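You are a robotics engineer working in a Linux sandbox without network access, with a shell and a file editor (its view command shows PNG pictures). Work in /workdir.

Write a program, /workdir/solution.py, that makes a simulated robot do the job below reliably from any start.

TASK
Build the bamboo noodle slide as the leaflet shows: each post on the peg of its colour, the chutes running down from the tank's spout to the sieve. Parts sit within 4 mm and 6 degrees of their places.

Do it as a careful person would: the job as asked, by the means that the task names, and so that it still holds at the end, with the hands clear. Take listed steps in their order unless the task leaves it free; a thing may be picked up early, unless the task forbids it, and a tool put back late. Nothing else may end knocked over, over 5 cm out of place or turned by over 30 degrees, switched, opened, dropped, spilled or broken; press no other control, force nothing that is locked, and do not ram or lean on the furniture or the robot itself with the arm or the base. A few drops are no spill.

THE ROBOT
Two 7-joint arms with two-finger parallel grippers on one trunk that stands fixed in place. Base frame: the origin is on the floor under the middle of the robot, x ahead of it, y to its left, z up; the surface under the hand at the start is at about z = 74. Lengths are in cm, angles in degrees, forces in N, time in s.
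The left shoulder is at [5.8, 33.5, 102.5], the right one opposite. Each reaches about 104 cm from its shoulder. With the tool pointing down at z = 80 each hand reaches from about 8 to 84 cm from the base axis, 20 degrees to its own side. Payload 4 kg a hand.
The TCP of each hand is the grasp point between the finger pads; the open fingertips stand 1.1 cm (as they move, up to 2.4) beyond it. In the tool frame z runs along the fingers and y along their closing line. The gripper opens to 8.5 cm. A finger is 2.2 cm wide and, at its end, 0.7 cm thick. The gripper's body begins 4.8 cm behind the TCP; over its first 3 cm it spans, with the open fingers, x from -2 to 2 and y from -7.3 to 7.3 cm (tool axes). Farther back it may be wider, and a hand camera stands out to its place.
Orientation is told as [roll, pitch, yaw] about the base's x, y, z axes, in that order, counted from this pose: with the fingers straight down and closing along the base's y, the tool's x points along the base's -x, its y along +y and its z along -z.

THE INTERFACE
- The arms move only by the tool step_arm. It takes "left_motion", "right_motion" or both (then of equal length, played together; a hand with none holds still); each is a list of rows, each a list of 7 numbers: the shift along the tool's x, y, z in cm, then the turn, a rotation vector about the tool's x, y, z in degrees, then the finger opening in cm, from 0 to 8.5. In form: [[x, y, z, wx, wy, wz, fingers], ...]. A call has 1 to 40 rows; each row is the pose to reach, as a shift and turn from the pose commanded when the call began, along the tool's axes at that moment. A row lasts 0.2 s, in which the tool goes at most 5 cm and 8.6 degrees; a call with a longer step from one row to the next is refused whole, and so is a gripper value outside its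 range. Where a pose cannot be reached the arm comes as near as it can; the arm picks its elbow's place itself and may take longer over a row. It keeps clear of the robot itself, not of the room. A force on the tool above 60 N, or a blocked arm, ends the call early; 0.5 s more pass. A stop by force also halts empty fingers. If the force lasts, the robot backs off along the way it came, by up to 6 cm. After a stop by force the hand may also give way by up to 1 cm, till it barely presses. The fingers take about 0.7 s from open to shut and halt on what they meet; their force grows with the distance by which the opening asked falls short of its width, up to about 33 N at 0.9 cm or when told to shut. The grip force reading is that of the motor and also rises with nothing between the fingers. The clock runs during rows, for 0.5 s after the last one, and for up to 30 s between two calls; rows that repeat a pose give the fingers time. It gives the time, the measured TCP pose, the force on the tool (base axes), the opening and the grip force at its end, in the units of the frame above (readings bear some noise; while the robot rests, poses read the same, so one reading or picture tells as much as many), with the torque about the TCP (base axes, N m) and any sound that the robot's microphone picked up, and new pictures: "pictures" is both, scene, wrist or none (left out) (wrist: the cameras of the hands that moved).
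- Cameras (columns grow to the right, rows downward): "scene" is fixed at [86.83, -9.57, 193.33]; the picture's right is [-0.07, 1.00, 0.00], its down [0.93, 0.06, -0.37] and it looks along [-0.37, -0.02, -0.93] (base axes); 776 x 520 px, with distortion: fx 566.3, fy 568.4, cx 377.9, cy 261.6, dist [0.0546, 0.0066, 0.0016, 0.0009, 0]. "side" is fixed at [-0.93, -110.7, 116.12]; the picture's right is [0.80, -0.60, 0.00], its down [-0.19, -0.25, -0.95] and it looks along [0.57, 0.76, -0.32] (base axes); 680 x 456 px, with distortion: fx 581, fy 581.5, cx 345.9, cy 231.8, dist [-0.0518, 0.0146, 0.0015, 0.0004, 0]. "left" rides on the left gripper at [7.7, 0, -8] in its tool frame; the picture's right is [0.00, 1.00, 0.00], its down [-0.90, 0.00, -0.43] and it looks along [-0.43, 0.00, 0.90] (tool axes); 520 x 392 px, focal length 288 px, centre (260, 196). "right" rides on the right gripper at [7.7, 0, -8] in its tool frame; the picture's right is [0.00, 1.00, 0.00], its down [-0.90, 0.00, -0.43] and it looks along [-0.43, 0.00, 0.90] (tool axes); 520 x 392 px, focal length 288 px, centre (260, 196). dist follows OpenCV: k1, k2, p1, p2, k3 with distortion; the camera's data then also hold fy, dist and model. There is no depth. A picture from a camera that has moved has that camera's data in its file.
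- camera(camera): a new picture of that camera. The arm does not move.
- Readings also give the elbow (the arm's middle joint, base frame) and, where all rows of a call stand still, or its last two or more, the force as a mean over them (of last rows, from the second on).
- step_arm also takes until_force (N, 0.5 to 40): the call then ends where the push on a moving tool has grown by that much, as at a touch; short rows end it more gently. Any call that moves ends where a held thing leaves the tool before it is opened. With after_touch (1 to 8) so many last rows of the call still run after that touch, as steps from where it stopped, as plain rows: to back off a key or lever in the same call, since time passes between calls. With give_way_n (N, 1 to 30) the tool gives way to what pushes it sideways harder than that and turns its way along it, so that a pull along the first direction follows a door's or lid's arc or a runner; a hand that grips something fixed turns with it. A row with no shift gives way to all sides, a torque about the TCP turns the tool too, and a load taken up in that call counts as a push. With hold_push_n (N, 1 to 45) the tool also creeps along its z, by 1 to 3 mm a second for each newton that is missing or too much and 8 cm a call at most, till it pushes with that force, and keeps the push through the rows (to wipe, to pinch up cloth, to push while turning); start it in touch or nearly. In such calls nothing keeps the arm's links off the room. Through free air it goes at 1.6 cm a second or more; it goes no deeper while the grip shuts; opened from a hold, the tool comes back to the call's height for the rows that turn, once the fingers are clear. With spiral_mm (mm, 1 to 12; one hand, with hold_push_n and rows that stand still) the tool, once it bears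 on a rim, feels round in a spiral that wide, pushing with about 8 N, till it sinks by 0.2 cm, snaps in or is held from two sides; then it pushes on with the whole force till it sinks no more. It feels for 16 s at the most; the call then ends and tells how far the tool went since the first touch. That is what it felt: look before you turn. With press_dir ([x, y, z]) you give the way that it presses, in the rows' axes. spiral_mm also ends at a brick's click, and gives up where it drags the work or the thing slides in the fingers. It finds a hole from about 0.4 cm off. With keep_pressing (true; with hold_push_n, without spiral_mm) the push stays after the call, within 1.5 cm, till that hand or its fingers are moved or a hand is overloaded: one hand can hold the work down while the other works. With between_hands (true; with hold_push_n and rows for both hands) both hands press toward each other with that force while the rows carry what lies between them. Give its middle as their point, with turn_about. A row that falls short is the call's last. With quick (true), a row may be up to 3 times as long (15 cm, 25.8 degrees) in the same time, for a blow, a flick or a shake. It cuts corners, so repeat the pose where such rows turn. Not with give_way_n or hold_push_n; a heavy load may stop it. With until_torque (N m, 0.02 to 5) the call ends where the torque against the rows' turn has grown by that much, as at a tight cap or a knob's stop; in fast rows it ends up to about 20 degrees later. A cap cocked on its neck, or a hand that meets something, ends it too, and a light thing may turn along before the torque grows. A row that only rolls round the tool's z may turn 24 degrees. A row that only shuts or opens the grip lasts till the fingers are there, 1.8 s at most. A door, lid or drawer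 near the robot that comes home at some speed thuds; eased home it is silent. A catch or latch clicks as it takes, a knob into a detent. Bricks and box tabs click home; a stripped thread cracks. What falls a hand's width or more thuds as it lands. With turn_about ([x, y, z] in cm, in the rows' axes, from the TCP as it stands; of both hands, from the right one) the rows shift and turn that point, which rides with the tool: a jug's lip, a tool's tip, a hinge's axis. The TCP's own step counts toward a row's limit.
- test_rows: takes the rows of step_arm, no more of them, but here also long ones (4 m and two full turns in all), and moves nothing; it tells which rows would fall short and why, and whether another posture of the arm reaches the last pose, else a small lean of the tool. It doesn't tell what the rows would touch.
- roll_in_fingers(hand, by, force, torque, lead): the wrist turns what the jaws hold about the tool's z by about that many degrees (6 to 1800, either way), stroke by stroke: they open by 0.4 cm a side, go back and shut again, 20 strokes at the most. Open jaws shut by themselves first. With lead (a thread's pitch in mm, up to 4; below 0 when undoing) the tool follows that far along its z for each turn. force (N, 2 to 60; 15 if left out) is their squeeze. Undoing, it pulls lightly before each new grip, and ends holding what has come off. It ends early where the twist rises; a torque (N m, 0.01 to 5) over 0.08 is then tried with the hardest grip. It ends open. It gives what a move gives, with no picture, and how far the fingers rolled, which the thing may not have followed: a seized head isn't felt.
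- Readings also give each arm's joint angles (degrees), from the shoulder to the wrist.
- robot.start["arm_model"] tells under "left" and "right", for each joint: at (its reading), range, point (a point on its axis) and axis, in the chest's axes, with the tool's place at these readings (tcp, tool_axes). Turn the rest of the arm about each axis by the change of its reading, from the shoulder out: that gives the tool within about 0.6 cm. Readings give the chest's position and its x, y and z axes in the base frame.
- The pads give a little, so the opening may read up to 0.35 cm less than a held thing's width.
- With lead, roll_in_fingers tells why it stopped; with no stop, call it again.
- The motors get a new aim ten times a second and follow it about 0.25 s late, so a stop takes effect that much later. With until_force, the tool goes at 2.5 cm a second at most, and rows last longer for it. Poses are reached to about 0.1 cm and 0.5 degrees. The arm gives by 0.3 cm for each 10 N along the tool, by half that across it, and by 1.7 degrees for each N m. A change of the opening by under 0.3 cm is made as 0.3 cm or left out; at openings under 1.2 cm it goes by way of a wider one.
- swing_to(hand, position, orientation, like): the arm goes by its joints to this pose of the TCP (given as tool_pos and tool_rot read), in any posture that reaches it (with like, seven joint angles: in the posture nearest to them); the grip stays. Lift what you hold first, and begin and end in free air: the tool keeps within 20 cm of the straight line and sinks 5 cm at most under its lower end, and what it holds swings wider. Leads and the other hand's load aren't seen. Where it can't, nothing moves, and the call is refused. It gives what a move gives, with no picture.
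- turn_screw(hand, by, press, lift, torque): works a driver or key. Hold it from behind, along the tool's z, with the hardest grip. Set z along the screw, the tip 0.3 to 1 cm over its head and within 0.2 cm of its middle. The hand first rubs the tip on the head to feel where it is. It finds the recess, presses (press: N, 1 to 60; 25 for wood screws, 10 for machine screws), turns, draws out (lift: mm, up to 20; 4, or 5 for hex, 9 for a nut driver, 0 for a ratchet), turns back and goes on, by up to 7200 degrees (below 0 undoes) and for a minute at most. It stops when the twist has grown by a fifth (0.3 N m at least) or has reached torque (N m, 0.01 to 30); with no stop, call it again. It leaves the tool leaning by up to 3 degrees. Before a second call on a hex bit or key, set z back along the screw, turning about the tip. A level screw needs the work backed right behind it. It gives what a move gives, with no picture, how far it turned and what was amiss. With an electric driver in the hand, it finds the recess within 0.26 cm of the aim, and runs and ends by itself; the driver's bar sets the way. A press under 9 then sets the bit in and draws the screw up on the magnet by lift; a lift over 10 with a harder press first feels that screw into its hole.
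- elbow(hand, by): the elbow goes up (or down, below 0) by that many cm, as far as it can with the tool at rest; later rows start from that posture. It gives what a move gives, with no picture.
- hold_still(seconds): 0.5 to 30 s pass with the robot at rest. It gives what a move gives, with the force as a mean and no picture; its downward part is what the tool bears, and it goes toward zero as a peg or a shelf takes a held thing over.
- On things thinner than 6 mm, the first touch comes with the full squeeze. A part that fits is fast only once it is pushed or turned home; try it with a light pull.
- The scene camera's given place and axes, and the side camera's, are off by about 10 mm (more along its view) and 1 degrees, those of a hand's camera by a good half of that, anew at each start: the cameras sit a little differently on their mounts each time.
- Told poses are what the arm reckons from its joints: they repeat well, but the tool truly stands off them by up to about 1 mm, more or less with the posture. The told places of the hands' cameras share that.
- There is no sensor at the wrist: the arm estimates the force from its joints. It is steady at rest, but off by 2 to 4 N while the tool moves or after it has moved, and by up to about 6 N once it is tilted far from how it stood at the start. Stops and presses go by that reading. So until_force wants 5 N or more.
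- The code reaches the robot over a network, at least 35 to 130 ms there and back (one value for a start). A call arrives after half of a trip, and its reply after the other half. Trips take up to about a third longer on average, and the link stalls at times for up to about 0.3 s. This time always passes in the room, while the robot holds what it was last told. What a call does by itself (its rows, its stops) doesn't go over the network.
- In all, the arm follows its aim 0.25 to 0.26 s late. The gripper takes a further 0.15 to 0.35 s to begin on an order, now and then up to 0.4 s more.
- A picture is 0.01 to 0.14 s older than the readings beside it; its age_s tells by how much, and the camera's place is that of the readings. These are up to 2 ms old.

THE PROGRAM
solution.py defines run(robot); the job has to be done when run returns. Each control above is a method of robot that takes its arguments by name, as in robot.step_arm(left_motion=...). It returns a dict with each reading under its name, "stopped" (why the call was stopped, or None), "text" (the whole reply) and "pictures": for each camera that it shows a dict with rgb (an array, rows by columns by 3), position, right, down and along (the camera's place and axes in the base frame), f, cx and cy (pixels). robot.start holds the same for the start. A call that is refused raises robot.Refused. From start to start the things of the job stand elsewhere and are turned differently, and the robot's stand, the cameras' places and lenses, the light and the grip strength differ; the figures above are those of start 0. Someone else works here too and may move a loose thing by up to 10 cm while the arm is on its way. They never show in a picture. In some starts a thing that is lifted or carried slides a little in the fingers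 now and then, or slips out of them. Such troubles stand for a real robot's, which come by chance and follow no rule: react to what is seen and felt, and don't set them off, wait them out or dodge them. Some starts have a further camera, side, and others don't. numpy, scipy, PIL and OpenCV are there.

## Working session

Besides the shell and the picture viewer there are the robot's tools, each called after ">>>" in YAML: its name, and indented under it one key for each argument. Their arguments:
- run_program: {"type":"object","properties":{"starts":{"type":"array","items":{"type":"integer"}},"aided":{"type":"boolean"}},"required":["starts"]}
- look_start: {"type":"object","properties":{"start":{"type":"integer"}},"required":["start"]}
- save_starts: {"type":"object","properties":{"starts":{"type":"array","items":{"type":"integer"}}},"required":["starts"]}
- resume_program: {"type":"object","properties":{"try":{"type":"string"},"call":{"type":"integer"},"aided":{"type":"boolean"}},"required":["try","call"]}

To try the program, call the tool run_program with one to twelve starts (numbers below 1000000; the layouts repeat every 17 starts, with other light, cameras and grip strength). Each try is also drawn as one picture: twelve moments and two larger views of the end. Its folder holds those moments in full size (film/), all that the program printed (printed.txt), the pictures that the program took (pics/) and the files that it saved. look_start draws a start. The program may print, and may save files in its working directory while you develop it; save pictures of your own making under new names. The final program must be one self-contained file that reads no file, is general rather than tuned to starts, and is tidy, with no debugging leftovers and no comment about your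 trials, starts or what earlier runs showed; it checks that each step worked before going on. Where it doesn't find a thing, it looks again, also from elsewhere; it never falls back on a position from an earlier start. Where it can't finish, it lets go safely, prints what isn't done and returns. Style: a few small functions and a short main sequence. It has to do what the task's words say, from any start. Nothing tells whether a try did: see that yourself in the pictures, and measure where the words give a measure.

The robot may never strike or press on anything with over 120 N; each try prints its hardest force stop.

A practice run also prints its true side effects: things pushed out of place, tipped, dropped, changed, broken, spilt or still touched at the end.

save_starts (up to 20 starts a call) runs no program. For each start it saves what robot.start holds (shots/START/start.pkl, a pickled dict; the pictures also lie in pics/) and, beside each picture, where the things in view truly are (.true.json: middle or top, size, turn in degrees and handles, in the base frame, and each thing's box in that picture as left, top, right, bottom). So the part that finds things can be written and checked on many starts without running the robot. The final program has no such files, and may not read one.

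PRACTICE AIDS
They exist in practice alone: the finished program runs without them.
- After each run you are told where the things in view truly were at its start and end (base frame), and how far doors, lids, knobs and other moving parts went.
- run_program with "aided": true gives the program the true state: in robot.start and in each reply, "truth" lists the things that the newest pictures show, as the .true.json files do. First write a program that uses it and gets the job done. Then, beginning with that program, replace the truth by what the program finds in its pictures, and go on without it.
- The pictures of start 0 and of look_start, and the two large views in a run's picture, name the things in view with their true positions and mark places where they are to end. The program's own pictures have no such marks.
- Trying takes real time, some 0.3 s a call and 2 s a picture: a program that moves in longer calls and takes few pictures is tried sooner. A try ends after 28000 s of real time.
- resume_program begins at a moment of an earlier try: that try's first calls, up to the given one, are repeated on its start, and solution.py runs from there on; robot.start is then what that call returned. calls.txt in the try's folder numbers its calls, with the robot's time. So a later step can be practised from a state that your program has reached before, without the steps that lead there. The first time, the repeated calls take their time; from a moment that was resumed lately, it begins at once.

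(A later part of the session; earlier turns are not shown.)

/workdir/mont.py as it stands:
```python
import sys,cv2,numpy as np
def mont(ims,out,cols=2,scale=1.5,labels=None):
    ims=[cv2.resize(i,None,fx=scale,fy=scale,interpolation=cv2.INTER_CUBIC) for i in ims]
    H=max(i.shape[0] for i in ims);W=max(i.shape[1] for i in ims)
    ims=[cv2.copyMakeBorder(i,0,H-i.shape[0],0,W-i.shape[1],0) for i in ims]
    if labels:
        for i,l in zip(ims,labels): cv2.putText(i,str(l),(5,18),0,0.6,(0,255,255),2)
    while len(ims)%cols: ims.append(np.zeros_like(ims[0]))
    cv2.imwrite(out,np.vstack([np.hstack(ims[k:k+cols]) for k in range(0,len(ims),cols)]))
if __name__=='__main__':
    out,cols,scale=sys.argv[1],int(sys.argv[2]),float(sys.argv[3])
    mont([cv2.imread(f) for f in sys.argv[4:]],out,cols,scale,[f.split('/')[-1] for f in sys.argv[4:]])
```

```bash
cd /workdir && cat solution.py && cat v/truth.txt | head -150 && python3 -c "
import pickle
p=pickle.load(open('p3.pkl','rb'))
print(type(p))
p=p if isinstance(p,dict) else p[0]
print({k:round(v,2) for k,v in p.items() if '.' not in k})"
```

```text
import numpy as np, cv2, pickle, time
from scipy.spatial.transform import Rotation as Rot
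R0=np.diag([-1.,1,-1])
def rpy2R(r): return Rot.from_euler('xyz',r,degrees=True).as_matrix()@R0
def R2rpy(R): return Rot.from_matrix(R@R0).as_euler('xyz',degrees=True)
class Arm:
    def __init__(s,robot,side,st):
        s.r=robot;s.side=side;s.st=st;s.g=st['last'][side+'_gripper_width'];s.g=min(s.g,8.5)
    @property
    def p(s): return np.array(s.st['last'][s.side+'_tool_pos'],float)
    @property
    def R(s): return rpy2R(s.st['last'][s.side+'_tool_rot'])
    def rows(s,p,R,g,step=4.5,ang=8):
        d=s.R.T@(np.array(p,float)-s.p); w=Rot.from_matrix(s.R.T@R).as_rotvec(degrees=True)
        n=int(max(1,np.ceil(np.linalg.norm(d)/step),np.ceil(np.linalg.norm(w)/ang)))
        return [[*map(float,d*k/n),*map(float,w*k/n),float(g)] for k in range(1,n+1)]
    def go(s,p,R=None,g=None,step=4.5,ang=8,**kw):
        if R is None:R=s.R
        if g is not None:s.g=g
        while True:
            rows=s.rows(p,R,s.g,step,ang)
            o=s.r.step_arm(**{s.side+'_motion':rows[:40]},**kw); s.st['last']=o
            if len(rows)<=40 or o['stopped']:break
        if o['stopped']:print('stopped',o['stopped'])
        return o
    def pic(s):
        return s.r.camera(camera=s.side)['pictures'][s.side]
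CAM=np.array([7.7,0,-8.]); ALONG=np.array([-0.4317,0,0.902])
def look(A,target,az,off,dist,**kw):
    """camera looks at target, heading az, off degrees from vertical"""
    R=rpy2R([0,-(off-25.6),az])
    p=np.array(target,float)-R@ALONG*dist-R@CAM
    return A.go(p,R,**kw)
SIGN={'left':np.array([-1,1,1,1,1,1,1.]),'right':np.array([1,1,-1,1,-1,1,-1.])}
LIM=np.array([175,126,175,145,175,117,175.])
def rz(a):c,s=np.cos(a),np.sin(a);return np.array([[c,-s,0],[s,c,0],[0,0,1]])
def ry(a):c,s=np.cos(a),np.sin(a);return np.array([[c,0,s],[0,1,0],[-s,0,c]])
def ik(side,p,R,psi=20):
    sg=1 if side=='left' else -1
    S=np.array([6,33.5*sg,102.5]);a,b=42.08,31.44
    W=np.array(p)-30.95*R[:,2];d=np.linalg.norm(W-S);n=(W-S)/d
    if d>a+b-0.3:return None
    x=(a*a-b*b+d*d)/(2*d);h=np.sqrt(a*a-x*x)
    up=np.array([0,0,1.])-n*n[2];up/=np.linalg.norm(up);out=np.cross(up,n)*sg
    E=S+n*x+h*(up*np.cos(np.radians(psi))+out*np.sin(np.radians(psi)))
    u=(E-S)/a;f=(W-E)/b
    q1=np.arctan2(u[1],u[0]);q2=np.arccos(u[2]);M=rz(q1)@ry(q2);g=M.T@f
    q3=np.arctan2(g[1],g[0]);q4=np.arccos(g[2]);M=M@rz(q3)@ry(q4)
    N=M.T@R@np.diag([-1,-1,1.])
    q5=np.arctan2(N[1,2],N[0,2]);q6=np.arccos(N[2,2]);q7=np.arctan2(N[2,1],-N[2,0])
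    return np.degrees([q1,q2,q3,q4,q5,q6,q7])*SIGN[side]
def swing(A,p,R,psi=20):
    q=ik(A.side,p,R,psi); t0=A.st['last']['time_s']
    try:
        o=A.r.swing_to(hand=A.side,position=[float(v) for v in p],orientation=[float(v) for v in R2rpy(R)],like=[float(v) for v in q])
    except A.r.Refused as e:
        print('refused',A.side,np.round(p),np.round(q),e);return None
    A.st['last']=o
    print('swing',A.side,np.round(q),o[A.side+'_joint angles'],'err',np.round(A.p-p,2),round(np.degrees(Rot.from_matrix(A.R.T@R).magnitude()),2),'dt',round(o['time_s']-t0,1),o['stopped'])
    return o
def swivel(side,o):
    sg=1 if side=='left' else -1
    S=np.array([6,33.5*sg,102.5]);R=rpy2R(o[side+'_tool_rot']);W=np.array(o[side+'_tool_pos'])-30.95*R[:,2]
    n=(W-S)/np.linalg.norm(W-S);up=np.array([0,0,1.])-n*n[2];up/=np.linalg.norm(up);out=np.cross(up,n)*sg
    e=np.array(o[side+'_elbow'])-S
    return round(np.degrees(np.arctan2(e@out,e@up)))
def run(robot):
    st={'last':robot.start}
    A=Arm(robot,'right',st); L=Arm(robot,'left',st)
    log=[]
    def shot(name,cam):
        c=robot.camera(camera=cam)['pictures'][cam]; log.append((name,cam,c,{k:v for k,v in st['last'].items() if k not in('pictures','truth')}))
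        pickle.dump(log,open('exp.pkl','wb'))
    import builtins
    def q(X,*a):
        pr=builtins.print; builtins.print=lambda *a:None
        o=swing(X,*a); builtins.print=pr
        if o is None: print('refused',a[0])
    def show(H,O,name,p,yaw,w0,tilt=None,dz=0,dy=0):
        R=rpy2R([0,0,yaw]) if tilt is None else tilt
        q(H,[p[0],p[1],108],R); H.go(H.p,g=w0); H.go([p[0],p[1],p[2]+4],R); H.go(p,R,step=1.5)
        o=H.go(p,R,g=0); print(name,o[H.side+'_gripper_width'],o[H.side+'_contact_force'])
        H.go([p[0],p[1],p[2]+3],R,step=1);H.go([p[0],p[1],110],R); shot(name+'own',H.side)
        sg=1 if O.side=='left' else -1
        P=np.array([45,-8*sg,112]); q(H,P,R)
        for el,z,d in((0,0,20),(32,0,19)):
            Ro=rpy2R([0,-(90+el-25.6),-90*sg]); c=P+[0,dy,-2+dz]-Ro@ALONG*d
            q(O,c-Ro@CAM,Ro); shot(name+str(el),O.side)
        q(O,[42,42*sg,112],rpy2R([0,0,-60]))
        q(H,[p[0],p[1],110],R); H.go([p[0],p[1],p[2]+3],R);H.go(p,R,step=1); H.go(p,R,g=w0); H.go([p[0],p[1],108],R)
    q(L,[42,42,112],rpy2R([0,0,-60]))
    show(A,L,'tub',[36.7-4.75,-43.8,74.8+4.3+.6],-90,2.5,dz=-1)
    show(A,L,'sieve',[34.3-4.5,-57.4,74.8+3.2+1.4],-90,3,dz=-1)
    show(A,L,'chute',[51.45,-49.56,74.8+4.2+1.0],-90,5.6)
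    q(A,[42,-42,112],rpy2R([0,0,-60]))
    show(L,A,'lid',[49.17,30.49,74+1.3+2.4],-90,3.5)
    show(L,A,'tank',[36.65-.55,24.98+.7,74.5+6.5],-52,8.5,dz=-2)
    show(L,A,'post',[37.2,14.4,74.8+3.8],-70,4)
    show(L,A,'cup',[43.2,11.8,74.8+4.6],-30,7.5)
--- 0
   bamboo chute [44.6, -49.6, 77.2] [19.0, 4.2, 4.9] 90.0 0 [74.8, 79.7] 
   bamboo chute [51.4, -49.6, 77.2] [19.0, 4.2, 4.9] 90.0 0 [74.8, 79.7] 
   bamboo chute [73.7, -59.7, 76.4] [19.0, 4.2, 4.9] -122.0 0 [74.0, 78.9] 
   bamboo water tank [35.6, 24.9, 78.5] [7.4, 7.7, 8.0] -142.0 9 [74.0, 83.1] 
   blue-banded bamboo post [51.0, 15.4, 81.1] [2.4, 2.4, 12.6] -90.0 0 [74.8, 87.4] 
   blue-banded bamboo post [57.8, 15.4, 81.1] [2.4, 2.4, 12.6] -90.0 0 [74.8, 87.4] 
   cane spout [54.3, 5.4, 75.4] [5.2, 1.2, 1.2] -91.0 18 [74.6, 76.2] 
   noodle slide base [48.6, -19.4, 75.7] [31.6, 26.4, 3.4] -91.0 0 [74.0, 77.4] 
   red-banded bamboo post [37.2, 14.3, 77.3] [2.4, 2.4, 5.0] -138.0 0 [74.8, 79.8] 
   red-banded bamboo post [51.0, 3.0, 77.3] [2.4, 2.4, 5.0] -90.0 0 [74.8, 79.8] 
   striped dipping cup [43.2, 11.7, 77.1] [5.6, 5.6, 4.6] -90.0 0 [74.8, 79.4] 
   tank lid [49.2, 30.4, 75.3] [5.8, 5.8, 2.6] -135.0 0 [74.0, 76.6] 
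   white-banded bamboo post [51.0, 21.6, 82.8] [2.4, 2.4, 16.0] -90.0 0 [74.8, 90.8] 
   white-banded bamboo post [57.8, 21.6, 82.8] [2.4, 2.4, 16.0] -90.0 0 [74.8, 90.8] 
   yellow-banded bamboo post [51.0, 9.2, 79.2] [2.4, 2.4, 8.8] -90.0 0 [74.8, 83.6] 
   yellow-banded bamboo post [61.6, 36.2, 78.4] [2.4, 2.4, 8.8] -4.0 0 [74.0, 82.8] 
--- 1
   bamboo chute [47.2, -54.1, 77.2] [19.0, 4.2, 4.9] 90.0 0 [74.8, 79.7] 
   bamboo chute [54.0, -54.1, 77.2] [19.0, 4.2, 4.9] 90.0 0 [74.8, 79.7] 
   bamboo chute [60.8, -54.1, 77.2] [19.0, 4.2, 4.9] -90.0 0 [74.8, 79.7] 
   bamboo water tank [60.2, 26.8, 78.0] [7.4, 7.7, 8.0] 53.0 0 [74.0, 82.0] 
   blue-banded bamboo post [51.0, 10.4, 81.1] [2.4, 2.4, 12.6] -90.0 0 [74.8, 87.4] 
   blue-banded bamboo post [57.8, 10.4, 81.1] [2.4, 2.4, 12.6] -90.0 0 [74.8, 87.4] 
   cane spout [26.7, 16.7, 74.6] [5.2, 1.2, 1.2] 113.0 54 [73.7, 75.4] 
   noodle slide base [50.6, -24.8, 75.7] [31.6, 26.4, 3.4] -89.0 0 [74.0, 77.4] 
   red-banded bamboo post [51.0, -2.0, 77.3] [2.4, 2.4, 5.0] -90.0 0 [74.8, 79.8] 
   red-banded bamboo post [55.5, -4.5, 77.3] [2.4, 2.4, 5.0] 112.0 0 [74.8, 79.8] 
   striped dipping cup [45.5, 9.0, 77.1] [5.6, 5.6, 4.6] -179.0 0 [74.8, 79.4] 
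   tank lid [35.2, 6.7, 76.1] [5.8, 5.8, 2.6] -90.0 0 [74.8, 77.4] 
   white-banded bamboo post [51.0, 16.6, 82.8] [2.4, 2.4, 16.0] -90.0 0 [74.8, 90.8] 
   white-banded bamboo post [57.8, 16.6, 82.8] [2.4, 2.4, 16.0] -90.0 0 [74.8, 90.8] 
   yellow-banded bamboo post [28.3, 11.4, 78.4] [2.4, 2.4, 8.8] 20.0 0 [74.0, 82.8] 
   yellow-banded bamboo post [51.0, 4.2, 79.2] [2.4, 2.4, 8.8] -90.0 0 [74.8, 83.6] 
--- 2
   bamboo chute [42.3, -40.5, 77.2] [19.0, 4.2, 4.9] 83.0 0 [74.8, 79.7] 
   bamboo chute [49.0, -41.3, 77.2] [19.0, 4.2, 4.9] 83.0 0 [74.8, 79.7] 
   bamboo chute [63.1, -46.5, 75.7] [19.0, 4.2, 4.9] 72.0 79 [73.1, 78.4] 
   bamboo water tank [44.1, 40.6, 78.0] [7.4, 7.7, 8.0] -121.0 0 [74.0, 82.0] 
   blue-banded bamboo post [46.0, 25.4, 81.1] [2.4, 2.4, 12.6] -90.0 0 [74.8, 87.4] 
   blue-banded bamboo post [52.8, 25.4, 81.1] [2.4, 2.4, 12.6] -90.0 0 [74.8, 87.4] 
   cane spout [50.1, 12.3, 75.4] [5.2, 1.2, 1.2] 107.0 18 [74.6, 76.2] 
   noodle slide base [41.9, -8.5, 75.7] [31.6, 26.4, 3.4] -90.0 0 [74.0, 77.4] 
   red-banded bamboo post [46.0, 13.0, 77.3] [2.4, 2.4, 5.0] -90.0 0 [74.8, 79.8] 
   red-banded bamboo post [65.2, 33.0, 76.5] [2.4, 2.4, 5.0] 56.0 0 [74.0, 79.0] 
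   striped dipping cup [38.8, 19.4, 77.1] [5.6, 5.6, 4.6] 11.0 0 [74.8, 79.4] 
   tank lid [32.0, 41.9, 75.3] [5.8, 5.8, 2.6] -159.0 0 [74.0, 76.6] 
   white-banded bamboo post [46.0, 31.6, 82.8] [2.4, 2.4, 16.0] -90.0 0 [74.8, 90.8] 
   white-banded bamboo post [52.8, 31.6, 82.8] [2.4, 2.4, 16.0] -90.0 0 [74.8, 90.8] 
   yellow-banded bamboo post [23.9, 23.3, 78.4] [2.4, 2.4, 8.8] 105.0 0 [74.0, 82.8] 
   yellow-banded bamboo post [46.0, 19.2, 79.2] [2.4, 2.4, 8.8] -90.0 0 [74.8, 83.6] 
--- 3
   bamboo chute [45.9, -54.2, 77.2] [19.0, 4.2, 4.9] 89.0 0 [74.8, 79.7] 
   bamboo chute [52.6, -54.3, 77.2] [19.0, 4.2, 4.9] 89.0 0 [74.8, 79.7] 
   bamboo chute [59.4, -54.5, 77.2] [19.0, 4.2, 4.9] -91.0 0 [74.8, 79.7] 
   bamboo water tank [40.5, 29.1, 78.0] [7.4, 7.7, 8.0] 58.0 0 [74.0, 82.0] 
   blue-banded bamboo post [51.0, 10.4, 81.1] [2.4, 2.4, 12.6] -90.0 0 [74.8, 87.4] 
   blue-banded bamboo post [57.8, 10.4, 81.1] [2.4, 2.4, 12.6] -90.0 0 [74.8, 87.4] 
   cane spout [44.2, 14.5, 75.4] [5.2, 1.2, 1.2] 33.0 18 [74.6, 76.2] 
   noodle slide base [49.2, -23.6, 75.7] [31.6, 26.4, 3.4] -90.0 0 [74.0, 77.4] 
   red-banded bamboo post [33.5, 0.4, 77.3] [2.4, 2.4, 5.0] -140.0 0 [74.8, 79.8] 
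   red-banded bamboo post [51.0, -2.0, 77.3] [2.4, 2.4, 5.0] -90.0 0 [74.8, 79.8] 
   striped dipping cup [43.2, 6.7, 77.1] [5.6, 5.6, 4.6] -90.0 0 [74.8, 79.4] 
   tank lid [35.2, 6.7, 76.1] [5.8, 5.8, 2.6] -90.0 0 [74.8, 77.4] 
   white-banded bamboo post [51.0, 16.6, 82.8] [2.4, 2.4, 16.0] -90.0 0 [74.8, 90.8] 
   white-banded bamboo post [57.8, 16.6, 82.8] [2.4, 2.4, 16.0] -90.0 0 [74.8, 90.8] 
   yellow-banded bamboo post [51.0, 4.2, 79.2] [2.4, 2.4, 8.8] -90.0 0 [74.8, 83.6] 
   yellow-banded bamboo post [63.7, 23.0, 78.4] [2.4, 2.4, 8.8] -44.0 0 [74.0, 82.8] 
--- 4
   bamboo chute [47.3, -41.1, 77.2] [19.0, 4.2, 4.9] 87.0 0 [74.8, 79.7] 
   bamboo chute [54.1, -41.4, 77.2] [19.0, 4.2, 4.9] 87.0 0 [74.8, 79.7] 
   bamboo chute [60.9, -41.7, 77.2] [19.0, 4.2, 4.9] -93.0 0 [74.8, 79.7] 
   bamboo water tank [45.2, 39.7, 78.0] [7.4, 7.7, 8.0] 5.0 0 [74.0, 82.0] 
   blue-banded bamboo post [51.0, 25.4, 81.1] [2.4, 2.4, 12.6] -90.0 0 [74.8, 87.4] 
   blue-banded bamboo post [57.8, 25.4, 81.1] [2.4, 2.4, 12.6] -90.0 0 [74.8, 87.4] 
   cane spout [64.1, 34.0, 74.6] [5.2, 1.2, 1.2] 153.0 171 [73.9, 75.3] 
   noodle slide base [43.6, -9.3, 75.7] [31.6, 26.4, 3.4] -87.0 0 [74.0, 77.4] 
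   red-banded bamboo post [35.3, 33.6, 77.3] [2.4, 2.4, 5.0] 88.0 0 [74.8, 79.8] 
   red-banded bamboo post [47.6, 11.9, 77.3] [2.4, 2.4, 5.0] 151.0 0 [74.8, 79.8] 
   striped dipping cup [43.2, 21.7, 77.1] [5.6, 5.6, 4.6] -90.0 0 [74.8, 79.4] 
   tank lid [29.0, 29.1, 75.7] [5.8, 5.8, 2.6] 1.0 12 [73.9, 77.6] 
   white-banded bamboo post [51.0, 31.6, 82.8] [2.4, 2.4, 16.0] -90.0 0 [74.8, 90.8] 
   white-banded bamboo post [57.8, 31.6, 82.8] [2.4, 2.4, 16.0] -90.0 0 [74.8, 90.8] 
   yellow-banded bamboo post [32.6, 14.9, 79.2] [2.4, 2.4, 8.8] -164.0 0 [74.8, 83.6] 
   yellow-banded bamboo post [51.0, 19.2, 79.2] [2.4, 2.4, 8.8] -90.0 0 [74.8, 83.6] 
--- 5
   bamboo chute [45.0, -55.8, 77.2] [19.0, 4.2, 4.9] 91.0 0 [74.8, 79.7] 
   bamboo chute [51.8, -55.8, 77.2] [19.0, 4.2, 4.9] 91.0 0 [74.8, 79.7] 
   bamboo chute [59.7, -54.1, 77.2] [19.0, 4.2, 4.9] 92.0 0 [74.8, 79.7] 
   bamboo water tank [44.2, 25.2, 78.0] [7.4, 7.7, 8.0] -25.0 0 [74.0, 82.0] 
   blue-banded bamboo post [51.0, 10.4, 81.1] [2.4, 2.4, 12.6] -90.0 0 [74.8, 87.4] 
   blue-banded bamboo post [57.8, 10.4, 81.1] [2.4, 2.4, 12.6] -90.0 0 [74.8, 87.4] 
   cane spout [54.5, 17.7, 75.4] [5.2, 1.2, 1.2] -91.0 18 [74.6, 76.2] 
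   noodle slide base [49.2, -23.3, 75.7] [31.6, 26.4, 3.4] -90.0 0 [74.0, 77.4] 
   red-banded bamboo post [45.5, -2.3, 77.3] [2.4, 2.4, 5.0] 47.0 0 [74.8, 79.8] 
   red-banded bamboo post [56.7, 1.4, 77.3] [2.4, 2.4, 5.0] 12.0 0 [74.8, 79.8] 
   striped dipping cup [43.2, 6.7, 77.1] [5.6, 5.6, 4.6] -90.0 0 [74.8, 79.4] 
   tank lid [30.4, 1.7, 76.0] [5.8, 5.8, 2.6] 107.0 20 [73.5, 78.5] 
   white-banded bamboo post [51.0, 16.6, 82.8] [2.4, 2.4, 16.0] -90.0 0 [74.8, 90.8] 
   white-banded bamboo post [57.8, 16.6, 82.8] [2.4, 2.4, 16.0] -90.0 0 [74.8, 90.8] 
   yellow-banded bamboo post [44.5, 12.4, 79.2] [2.4, 2.4, 8.8] 74.0 0 [74.8, 83.6] 
   yellow-banded bamboo post [62.5, 28.0, 78.4] [2.4, 2.4, 8.8] -22.0 0 [74.0, 82.8] 
--- 6
   bamboo chute [46.9, -55.1, 77.2] [19.0, 4.2, 4.9] 92.0 0 [74.8, 79.7] 
   bamboo chute [53.7, -54.8, 77.2] [19.0, 4.2, 4.9] 92.0 0 [74.8, 79.7] 
   bamboo chute [60.5, -54.6, 77.2] [19.0, 4.2, 4.9] -88.0 0 [74.8, 79.7] 
   bamboo water tank [39.5, 21.9, 78.5] [7.4, 7.7, 8.0] -4.0 8 [74.0, 83.1] 
   blue-banded bamboo post [51.0, 10.4, 81.1] [2.4, 2.4, 12.6] -90.0 0 [74.8, 87.4] 
   blue-banded bamboo post [57.8, 10.4, 81.1] [2.4, 2.4, 12.6] -90.0 0 [74.8, 87.4] 
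   cane spout [63.5, 23.6, 74.6] [5.2, 1.2, 1.2] 13.0 171 [73.9, 75.3] 
   noodle slide base [46.6, -23.3, 75.7] [31.6, 26.4, 3.4] -90.0 0 [74.0, 77.4] 
   red-banded bamboo post [33.0, 22.4, 75.2] [2.4, 2.4, 5.0] -3.0 91 [73.7, 76.7] 
   red-banded bamboo post [47.5, -2.7, 77.3] [2.4, 2.4, 5.0] 106.0 0 [74.8, 79.8] 
   striped dipping cup [40.7, 2.6, 77.1] [5.6, 5.6, 4.6] 171.0 0 [74.8, 79.4] 
   tank lid [55.0, 25.6, 75.3] [5.8, 5.8, 2.6] 148.0 0 [74.0, 76.6] 
   white-banded bamboo post [51.0, 16.6, 82.8] [2.4, 2.4, 16.0] -90.0 0 [74.8, 90.8] 
   white-banded bamboo post [57.8, 16.6, 82.8] [2.4, 2.4, 16.0] -90.0 0 [74.8, 90.8] 
   yellow-banded bamboo post [51.0, 4.2, 79.2] [2.4, 2.4, 8.8] -90.0 0 [74.8, 83.6] 
   yellow-banded bamboo post [74.9, 17.2, 78.4] [2.4, 2.4, 8.8] -128.0 0 [74.0, 82.8] 
--- 7
   bamboo chute [41.1, -40.9, 77.2] [19.0, 4.2, 4.9] 90.0 0 [74.8, 79.7] 
   bamboo chute [47.9, -40.8, 77.2] [19.0, 4.2, 4.9] 90.0 0 [74.8, 79.7] 
   bamboo chute [54.7, -40.8, 77.2] [19.0, 4.2, 4.9] -90.0 0 [74.8, 79.7] 
   bamboo water tank [44.1, 40.7, 78.0] [7.4, 7.7, 8.0] 2.0 0 [74.0, 82.0] 
   blue-banded bamboo post [46.0, 25.4, 81.1] [2.4, 2.4, 12.6] -90.0 0 [74.8, 87.4] 
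   blue-banded bamboo post [52.8, 25.4, 81.1] [2.4, 2.4, 12.6] -90.0 0 [74.8, 87.4] 
   cane spout [37.1, 31.6, 75.4] [5.2, 1.2, 1.2] 150.0 18 [74.6, 76.2] 
   noodle slide base [43.0, -8.8, 75.7] [31.6, 26.4, 3.4] -91.0 0 [74.0, 77.4] 
   red-banded bamboo post [35.5, 39.2, 76.5] [2.4, 2.4, 5.0] -126.0 0 [74.0, 79.0] 
   red-banded bamboo post [46.0, 13.0, 77.3] [2.4, 2.4, 5.0] -90.0 0 [74.8, 79.8] 
   striped dipping cup [38.2, 21.7, 77.1] [5.6, 5.6, 4.6] -90.0 0 [74.8, 79.4] 
   tank lid [30.2, 21.7, 76.1] [5.8, 5.8, 2.6] -90.0 0 [74.8, 77.4] 
   white-banded bamboo post [46.0, 31.6, 82.8] [2.4, 2.4, 16.0] -90.0 0 [74.8, 90.8] 
   white-banded bamboo post [52.8, 31.6, 82.8] [2.4, 2.4, 16.0] -90.0 0 [74.8, 90.8] 
   yellow-banded bamboo post [46.0, 19.2, 79.2] [2.4, 2.4, 8.8] -90.0 0 [74.8, 83.6] 
   yellow-banded bamboo post [61.1, 32.3, 78.4] [2.4, 2.4, 8.8] 105.0 0 [74.0, 82.8] 
--- 8
   bamboo chute [46.4, -55.7, 77.2] [19.0, 4.2, 4.9] 84.0 0 [74.8, 79.7] 
   bamboo chute [53.2, -56.5, 77.2] [19.0, 4.2, 4.9] 84.0 0 [74.8, 79.7] 
   bamboo chute [60.0, -64.2, 77.2] [19.0, 4.2, 4.9] 89.0 0 [74.8, 79.7] 
   bamboo water tank [42.4, 14.3, 78.8] [7.4, 7.7, 8.0] -90.0 0 [74.8, 82.8] 
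   blue-banded bamboo post [51.0, 10.4, 81.1] [2.4, 2.4, 12.6] -90.0 0 [74.8, 87.4] 
   blue-banded bamboo post [57.8, 10.4, 81.1] [2.4, 2.4, 12.6] -90.0 0 [74.8, 87.4] 
   cane spout [56.5, 0.8, 75.4] [5.2, 1.2, 1.2] -21.0 18 [74.6, 76.2] 
   noodle slide base [47.4, -24.4, 75.7] [31.6, 26.4, 3.4] -88.0 0 [74.0, 77.4] 
   red-banded bamboo post [42.7, -2.1, 77.3] [2.4, 2.4, 5.0] -3.0 0 [74.8, 79.8] 
   red-banded bamboo post [77.6, 22.2, 76.5] [2.4, 2.4, 5.0] 128.0 0 [74.0, 79.0] 
   striped dipping cup [43.2, 6.7, 77.1] [5.6, 5.6, 4.6] -90.0 0 [74.8, 79.4] 
   tank lid [30.3, -1.4, 76.0] [5.8, 5.8, 2.6] -83.0 19 [73.7, 78.3] 
   white-banded bamboo post [51.0, 16.6, 82.8] [2.4, 2.4, 16.0] -90.0 0 [74.8, 90.8] 
<class 'tuple'>
{'bx': np.float64(31.38), 'by': np.float64(26.19), 'bh': 1.6, 'ri': np.float64(1.25), 'ro': np.float64(1.79), 'pr': np.float64(0.59), 'pr2': np.float64(0.49), 'ph': np.float64(1.76), 'pc': np.float64(1.5), 'w0x': np.float64(-12.23), 'w0y': np.float64(10.86), 'w1x': np.float64(-12.23), 'w1y': np.float64(5.66), 'b0x': np.float64(-5.03), 'b0y': np.float64(8.26), 'b1x': np.float64(5.98), 'b1y': np.float64(8.26), 'y0x': np.float64(10.5), 'y0y': np.float64(6.45), 'y1x': np.float64(10.5), 'y1y': np.float64(-4.55), 'r0x': np.float64(9.08), 'r0y': np.float64(-9.04), 'r1x': np.float64(-1.92), 'r1y': np.float64(-9.04), 'c0x': np.float64(-3.84), 'c0y': np.float64(0.68), 'c1x': np.float64(3.97), 'c1y': np.float64(-0.32), 'tx': np.float64(-9.24), 'ty': np.float64(-7.54), 'cri': np.float64(2.48), 'cro': np.float64(2.85), 'tri': np.float64(4.98), 'tro': np.float64(5.35), 'rh': np.float64(0.22), 'r': np.float64(1.18), 'rb': np.float64(1.24), 'b0': np.float64(0.52), 'b1': np.float64(1.78), 'tr': np.float64(0.61), 'tr2': np.float64(0.41), 'th': np.float64(1.09), 'tc':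 np.float64(0.29), 'cl0': np.float64(-9.49), 'cl1': np.float64(9.56), 'cz': np.float64(4.17), 'cs': np.float64(3.98), 'cR': np.float64(2.12), 'cr': np.float64(1.71), 'cw': np.float64(0.3), 'lr': np.float64(1.23), 'kR': np.float64(2.86), 'kr': np.float64(2.42), 'kz0': np.float64(1.8), 'kz1': 8.0, 'kf': 3.0, 'bz': np.float64(3.46), 'bR': np.float64(0.96), 'br': np.float64(0.65), 'bl': np.float64(4.48), 'bs': np.float64(0.2), 'kl': np.float64(1.26), 'klh': np.float64(1.69), 'kbx': np.float64(2.41), 'kby': np.float64(7.56), 'kbz0': np.float64(1.73), 'kbz1': np.float64(1.77), 'lR': np.float64(2.9), 'lp': 2.2, 'lz0': np.float64(1.05), 'lz1': np.float64(1.07), 'lk': np.float64(0.85), 'lh': np.float64(2.48), 'uR': np.float64(2.82), 'ur': np.float64(2.49), 'ub': np.float64(2.26), 'uh': np.float64(4.44), 'uf': 0.5, 'tR': np.float64(5.01), 'tr_': np.float64(4.38), 'tb': np.float64(4.66), 'tH': np.float64(4.1), 'tf': 0.7, 'tbi': 4.1, 'sR': np.float64(4.78), 'sr': np.float64(3.84), 'sH': np.float64(3.13), 'sz': np.float64(2.38), 'sb': np.float64(2.55), 'so': np.float64(4.34), 'pR': np.float64(0.55), 'pL': np.float64(5.1), 'leftx': np.float64(-0.01), 'lefty': np.float64(0.23), 'leftz': np.float64(0.38), 'lefta': np.float64(-0.24), 'leftb': np.float64(0.36), 'leftc': np.float64(0.33), 'rightx': np.float64(0.12), 'righty': np.float64(-0.47), 'rightz': np.float64(0.05), 'righta': np.float64(0.24), 'rightb': np.float64(-0.04), 'rightc': np.float64(-0.0)}
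```

View /workdir/start0/pics/000_scene.png

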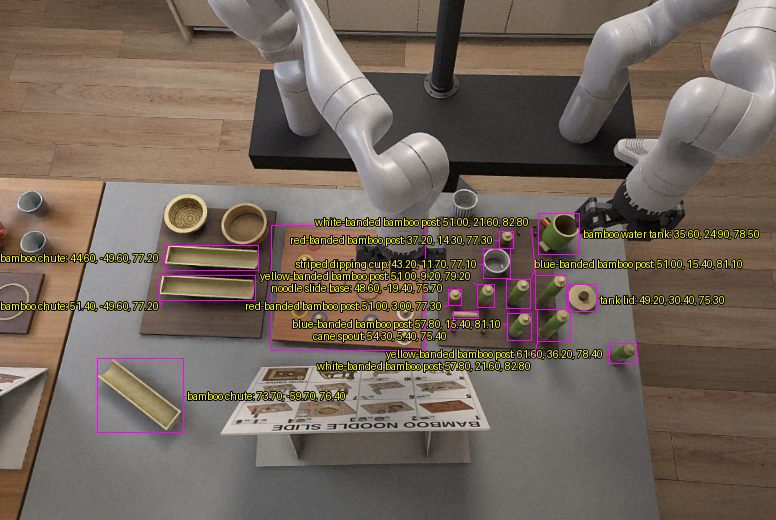

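View /workdir/v/m0.png

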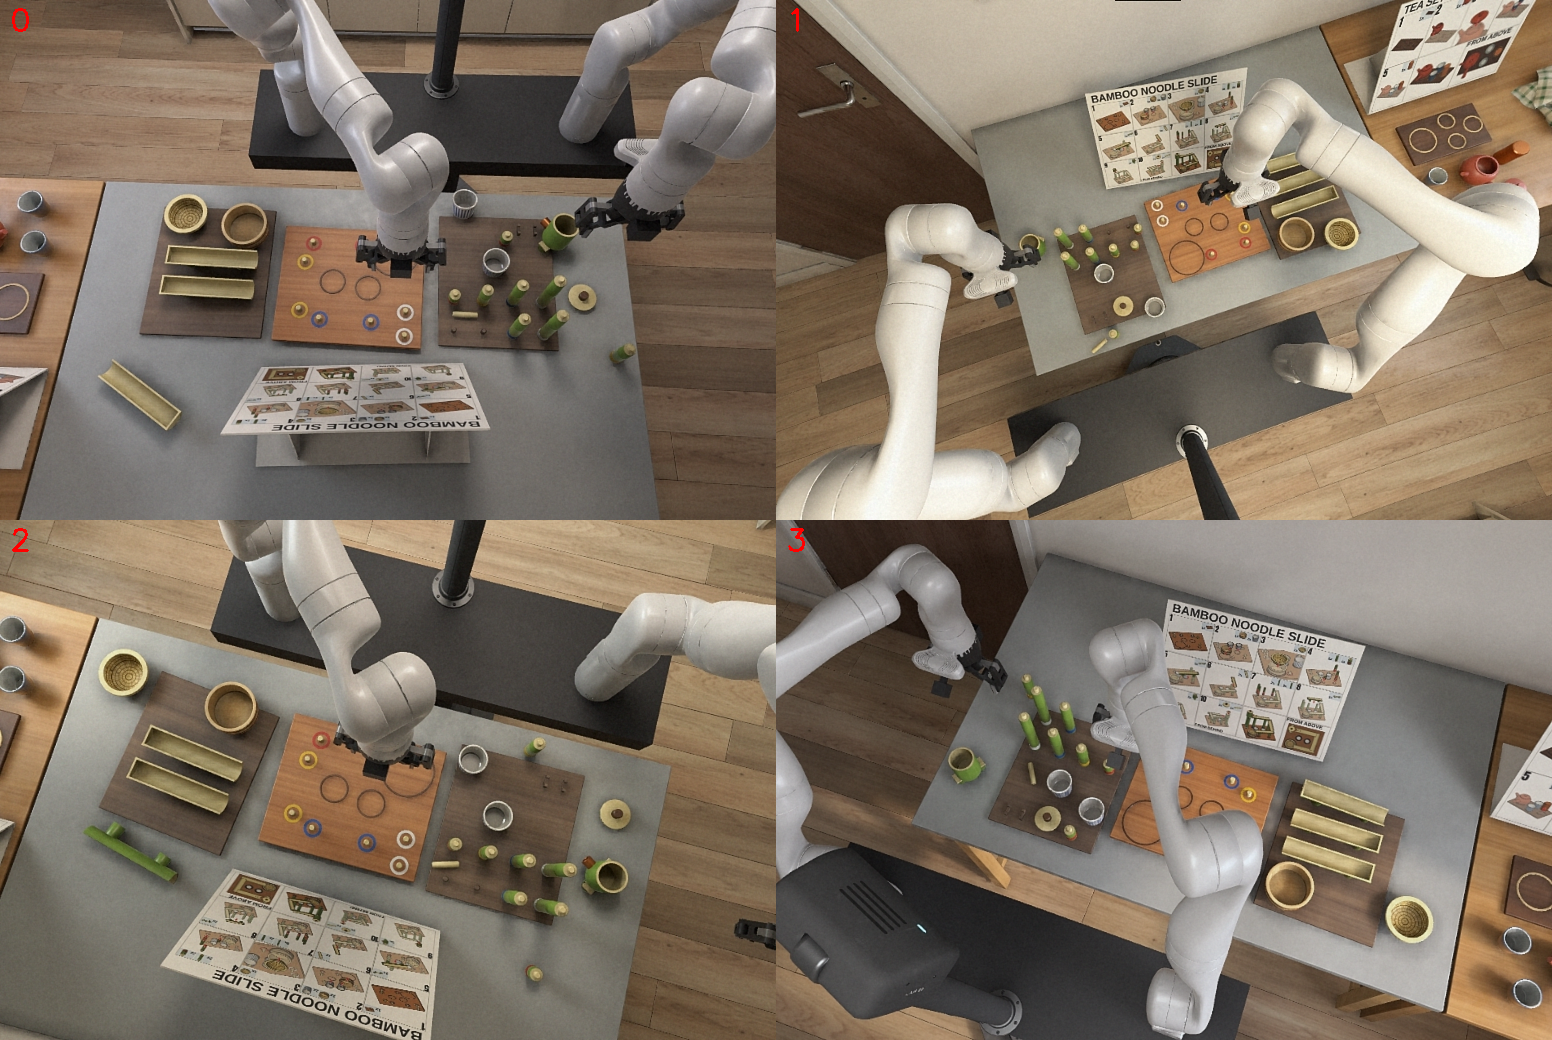

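```bash
cd /workdir && python3 -c "
import pickle,cv2,numpy as np
from mont import mont
for s in (2,10):
    L=pickle.load(open(f'runs/005_start{s}/exp.pkl','rb'))
    mont([c['rgb'][::-1,::-1,::-1].copy() for n,sd,c,o in L[:-1]],f'v/s{s}.png',4,1.0,[n for n,*_ in L[:-1]])
    for n,sd,c,o in L[:-1]:
        if s==2: print(n,sd,np.round(c['position'],1),np.round(c['along'],2),o[sd+'_tool_pos'],o[sd+'_tool_rot'],o[sd+'_joint angles'])
L=pickle.load(open('runs/006_start0/exp.pkl','rb'))
mont([c['rgb'][::-1,::-1,::-1].copy() for n,sd,c,o in L],'v/a.png',5,0.8,[n for n,*_ in L])
"; sed -n 150,300p v/truth.txt | grep -v -- "-90.0 0 \[74.8" | cut -c1-100
```

```text
survey right [ 32. -15. 120.] [ 0.24  0.   -0.97] [37.91, -15.02, 110.58] [0.2, 11.6, -0.1] [22.6, 14.9, -3.2, 79.2, -4.4, 96.3, 154.0]
survey right [ 32.1 -41.8 120.1] [ 0.24 -0.   -0.97] [38.05, -41.89, 110.7] [-0.1, 11.6, -0.2] [-56.3, 20.1, -61.7, 82.8, 16.7, 99.1, 175.1]
survey right [ 32.  -59.4 119.9] [ 0.24 -0.   -0.97] [37.96, -59.4, 110.6] [0.0, 11.5, -0.1] [-72.0, 46.7, -92.7, 69.2, 48.2, 117.5, 175.2]
survey right [ 34.1 -59.1 119.8] [ 0.25 -0.01 -0.97] [40.08, -59.25, 110.51] [-0.5, 11.1, -0.2] [-68.3, 47.2, -90.8, 66.3, 49.5, 117.6, 175.3]
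survey right [ 53.9 -29.9 119.8] [ 0.24 -0.   -0.97] [59.83, -29.97, 110.45] [-0.1, 11.5, 0.0] [1.1, 45.4, -6.6, 28.6, 3.9, 117.5, 175.2]
calib right [ 31.8  -8.5 114.6] [ 0.25 -0.   -0.97] [37.85, -8.56, 105.34] [-0.1, 10.9, -0.2] [19.7, 21.0, -19.2, 81.6, 0.1, 87.1, 141.6]
calib right [ 41.8   7.6 110.2] [ 0.   -0.42 -0.91] [41.84, -0.06, 102.17] [0.1, 0.7, -89.7] [42.0, 25.1, -0.2, 78.7, -0.4, 75.6, 48.2]
calib right [ 56.2  -8.2 115.1] [-0.34 -0.   -0.94] [49.32, -8.33, 106.37] [-0.1, 5.8, -179.1] [45.1, 22.7, 21.6, 76.0, -6.0, 77.4, -23.6]
survey left [ 31.7  33.9 120. ] [ 0.24  0.   -0.97] [37.89, 33.93, 110.59] [0.1, 11.7, 0.2] [16.0, 9.4, 21.5, 86.8, -2.3, 96.2, -174.7]
survey left [ 53.2  30.2 120. ] [ 0.25 -0.   -0.97] [59.48, 30.16, 110.66] [-0.2, 11.2, -0.4] [9.2, 44.3, 24.3, 31.4, -16.7, 117.4, -175.6]
survey left [ 52.8  26.9 119.8] [ 0.25 -0.   -0.97] [59.13, 26.81, 110.49] [-0.2, 11.1, -0.4] [15.9, 44.7, 36.7, 33.0, -25.3, 117.8, -175.4]
survey left [ 31.6   6.1 119.7] [ 0.25 -0.   -0.97] [37.95, 6.07, 110.37] [0.0, 11.0, -0.1] [77.5, 44.0, 95.8, 72.6, -45.1, 117.4, -175.3]
calib left [ 25.4   6.2 114.7] [ 0.4  -0.14 -0.9 ] [32.93, 3.8, 106.74] [-1.4, 0.3, -16.1] [100.3, 42.2, 104.3, 90.8, -42.5, 99.6, -163.2]
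calib left [ 41.9  15.7 112. ] [ 0.   -0.5  -0.87] [41.92, 7.21, 104.71] [0.1, -4.4, -90.1] [80.5, 30.3, 76.9, 87.9, -34.0, 84.9, -92.4]
calib left [ 58.2   8.1 112. ] [-0.38 -0.32 -0.87] [51.66, 2.59, 104.67] [-0.1, -4.3, -140.0] [55.3, 41.3, 55.4, 58.8, -36.3, 96.7, -50.7]
   yellow-banded bamboo post [37.2, -2.7, 79.2] [2.4, 2.4, 8.8] -15.0 0 [74.8, 83.6] 
--- 9
   bamboo chute [46.0, -56.2, 77.2] [19.0, 4.2, 4.9] 99.0 0 [74.8, 79.7] 
   bamboo chute [52.7, -55.1, 77.2] [19.0, 4.2, 4.9] 99.0 0 [74.8, 79.7] 
   bamboo chute [59.4, -54.1, 77.2] [19.0, 4.2, 4.9] -81.0 0 [74.8, 79.7] 
   cane spout [30.2, -17.7, 74.6] [5.2, 1.2, 1.2] -125.0 171 [73.9, 75.3] 
   noodle slide base [47.0, -24.0, 75.7] [31.6, 26.4, 3.4] -90.0 0 [74.0, 77.4] 
   red-banded bamboo post [56.0, 2.6, 77.3] [2.4, 2.4, 5.0] -59.0 0 [74.8, 79.8] 
   striped dipping cup [43.5, -1.5, 77.1] [5.6, 5.6, 4.6] -106.0 0 [74.8, 79.4] 
   tank lid [33.3, -2.0, 76.1] [5.8, 5.8, 2.6] -38.0 0 [74.8, 77.4] 
   yellow-banded bamboo post [63.5, -17.2, 78.4] [2.4, 2.4, 8.8] 164.0 0 [74.0, 82.8] 
--- 10
   bamboo chute [39.5, -54.1, 77.2] [19.0, 4.2, 4.9] 89.0 0 [74.8, 79.7] 
   bamboo chute [46.3, -54.2, 77.2] [19.0, 4.2, 4.9] 89.0 0 [74.8, 79.7] 
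   bamboo chute [55.6, -57.6, 76.9] [19.0, 4.2, 4.9] -113.0 4 [73.8, 80.0] 
   bamboo water tank [60.1, 27.6, 78.0] [7.4, 7.7, 8.0] 36.0 0 [74.0, 82.0] 
   cane spout [32.2, 15.4, 75.4] [5.2, 1.2, 1.2] -118.0 18 [74.6, 76.2] 
   noodle slide base [43.9, -25.4, 75.7] [31.6, 26.4, 3.4] 2.0 0 [74.0, 77.4] 
   red-banded bamboo post [44.1, -2.9, 77.3] [2.4, 2.4, 5.0] -66.0 0 [74.8, 79.8] 
   red-banded bamboo post [54.8, 0.1, 77.3] [2.4, 2.4, 5.0] -53.0 0 [74.8, 79.8] 
   striped dipping cup [39.2, 8.6, 77.1] [5.6, 5.6, 4.6] 99.0 0 [74.8, 79.4] 
   tank lid [56.6, -6.7, 75.8] [5.8, 5.8, 2.6] -170.0 13 [73.7, 77.9] 
   yellow-banded bamboo post [50.6, -0.6, 79.2] [2.4, 2.4, 8.8] -173.0 0 [74.8, 83.6] 
--- 11
   bamboo chute [46.5, -53.7, 77.2] [19.0, 4.2, 4.9] 92.0 0 [74.8, 79.7] 
   bamboo chute [53.3, -53.5, 77.2] [19.0, 4.2, 4.9] 92.0 0 [74.8, 79.7] 
   bamboo chute [60.1, -53.3, 77.2] [19.0, 4.2, 4.9] -88.0 0 [74.8, 79.7] 
   bamboo water tank [56.9, 28.1, 78.0] [7.4, 7.7, 8.0] -80.0 0 [74.0, 82.0] 
   cane spout [64.8, 17.1, 74.6] [5.2, 1.2, 1.2] -3.0 171 [73.9, 75.3] 
   noodle slide base [47.0, -24.0, 75.7] [31.6, 26.4, 3.4] -90.0 0 [74.0, 77.4] 
   red-banded bamboo post [48.0, -3.0, 77.3] [2.4, 2.4, 5.0] -125.0 0 [74.8, 79.8] 
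   red-banded bamboo post [73.4, 2.2, 76.5] [2.4, 2.4, 5.0] -145.0 0 [74.0, 79.0] 
   striped dipping cup [44.9, 9.6, 77.1] [5.6, 5.6, 4.6] 8.0 0 [74.8, 79.4] 
   tank lid [29.7, 5.9, 75.8] [5.8, 5.8, 2.6] 2.0 14 [73.8, 77.9] 
   yellow-banded bamboo post [29.7, -19.8, 78.4] [2.4, 2.4, 8.8] 52.0 0 [74.0, 82.8] 
--- 12
   bamboo chute [44.9, -56.2, 77.2] [19.0, 4.2, 4.9] 108.0 0 [74.8, 79.7] 
   bamboo chute [51.3, -54.1, 77.2] [19.0, 4.2, 4.9] 108.0 0 [74.8, 79.7] 
   bamboo chute [57.8, -51.9, 77.2] [19.0, 4.2, 4.9] -72.0 0 [74.8, 79.7] 
   bamboo water tank [71.4, 25.5, 78.0] [7.4, 7.7, 8.0] 127.0 0 [74.0, 82.0] 
   cane spout [33.6, 23.0, 74.6] [5.2, 1.2, 1.2] 134.0 171 [73.9, 75.3] 
   noodle slide base [46.2, -21.8, 75.7] [31.6, 26.4, 3.4] 6.0 0 [74.0, 77.4] 
   red-banded bamboo post [47.1, 15.7, 77.3] [2.4, 2.4, 5.0] 99.0 0 [74.8, 79.8] 
   yellow-banded bamboo post [58.3, 26.4, 78.4] [2.4, 2.4, 8.8] -41.0 0 [74.0, 82.8] 
--- 13
   bamboo chute [52.9, -44.9, 77.2] [19.0, 4.2, 4.9] 93.0 0 [74.8, 79.7] 
   bamboo chute [60.5, -53.4, 77.2] [19.0, 4.2, 4.9] -87.0 0 [74.8, 79.7] 
   bamboo chute [66.5, -44.1, 77.2] [19.0, 4.2, 4.9] -87.0 0 [74.8, 79.7] 
   bamboo water tank [48.3, 33.2, 78.0] [7.4, 7.7, 8.0] 93.0 0 [74.0, 82.0] 
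   cane spout [56.8, 33.7, 74.6] [5.2, 1.2, 1.2] 31.0 171 [73.9, 75.3] 
   noodle slide base [52.0, -14.0, 75.7] [31.6, 26.4, 3.4] -90.0 0 [74.0, 77.4] 
   red-banded bamboo post [46.5, 7.8, 77.3] [2.4, 2.4, 5.0] 83.0 0 [74.8, 79.8] 
   red-banded bamboo post [82.4, 20.6, 76.5] [2.4, 2.4, 5.0] 164.0 0 [74.0, 79.0] 
   tank lid [37.5, 32.0, 75.7] [5.8, 5.8, 2.6] -5.0 11 [73.8, 77.6] 
   yellow-banded bamboo post [47.8, 24.1, 79.2] [2.4, 2.4, 8.8] -128.0 0 [74.8, 83.6] 
--- 14
   bamboo chute [52.1, -60.1, 77.2] [19.0, 4.2, 4.9] 87.0 0 [74.8, 79.7] 
   bamboo chute [58.9, -60.5, 77.2] [19.0, 4.2, 4.9] 87.0 0 [74.8, 79.7] 
   bamboo chute [72.6, -67.2, 76.9] [19.0, 4.2, 4.9] -16.0 4 [73.8, 80.0] 
   bamboo water tank [52.1, 23.2, 78.0] [7.4, 7.7, 8.0] -83.0 0 [74.0, 82.0] 
   cane spout [32.2, 11.6, 74.6] [5.2, 1.2, 1.2] 114.0 171 [73.9, 75.3] 
   noodle slide base [52.1, -28.3, 75.7] [31.6, 26.4, 3.4] -90.0 0 [74.0, 77.4] 
   red-banded bamboo post [40.5, 18.8, 76.5] [2.4, 2.4, 5.0] 89.0 0 [74.0, 79.0] 
   tank lid [62.7, 19.8, 75.3] [5.8, 5.8, 2.6] 147.0 0 [74.0, 76.6] 
   yellow-banded bamboo post [73.4, 15.2, 78.4] [2.4, 2.4, 8.8] 116.0 0 [74.0, 82.8] 
--- 15
   bamboo chute [40.6, -79.1, 76.4] [19.0, 4.2, 4.9] -170.0 0 [74.0, 78.9] 
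   bamboo chute [49.6, -59.6, 77.2] [19.0, 4.2, 4.9] 90.0 0 [74.8, 79.7] 
   bamboo chute [62.0, -54.7, 77.2] [19.0, 4.2, 4.9] 137.0 0 [74.8, 79.7] 
   cane spout [69.7, 10.5, 74.6] [5.2, 1.2, 1.2] -68.0 81 [73.9, 75.3] 
   noodle slide base [52.4, -29.0, 75.7] [31.6, 26.4, 3.4] -91.0 0 [74.0, 77.4] 
   red-banded bamboo post [65.9, 19.2, 76.5] [2.4, 2.4, 5.0] -83.0 0 [74.0, 79.0] 
   striped dipping cup [48.0, -6.8, 77.1] [5.6, 5.6, 4.6] -141.0 0 [74.8, 79.4] 
   tank lid [51.5, 20.2, 75.3] [5.8, 5.8, 2.6] -111.0 0 [74.0, 76.6] 
   yellow-banded bamboo post [39.2, 12.9, 79.2] [2.4, 2.4, 8.8] -33.0 0 [74.8, 83.6] 
--- 16
   bamboo chute [47.1, -55.4, 77.2] [19.0, 4.2, 4.9] 94.0 0 [74.8, 79.7] 
   bamboo chute [54.1, -60.8, 77.2] [19.0, 4.2, 4.9] -89.0 0 [74.8, 79.7] 
   bamboo chute [60.7, -54.5, 77.2] [19.0, 4.2, 4.9] -86.0 0 [74.8, 79.7] 
   bamboo water tank [31.7, 23.3, 78.4] [7.4, 7.7, 8.0] 10.0 7 [74.0, 82.8] 
   cane spout [33.6, 10.1, 75.4] [5.2, 1.2, 1.2] -178.0 18 [74.6, 76.2] 
   noodle slide base [47.7, -25.0, 75.7] [31.6, 26.4, 3.4] -89.0 0 [74.0, 77.4] 
   red-banded bamboo post [73.9, 9.4, 76.5] [2.4, 2.4, 5.0] 60.0 0 [74.0, 79.0] 
   tank lid [44.7, 27.9, 75.3] [5.8, 5.8, 2.6] 166.0 0 [74.0, 76.6] 
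   yellow-banded bamboo post [58.1, 6.0, 79.2] [2.4, 2.4, 8.8] 22.0 0 [74.8, 83.6] 
```

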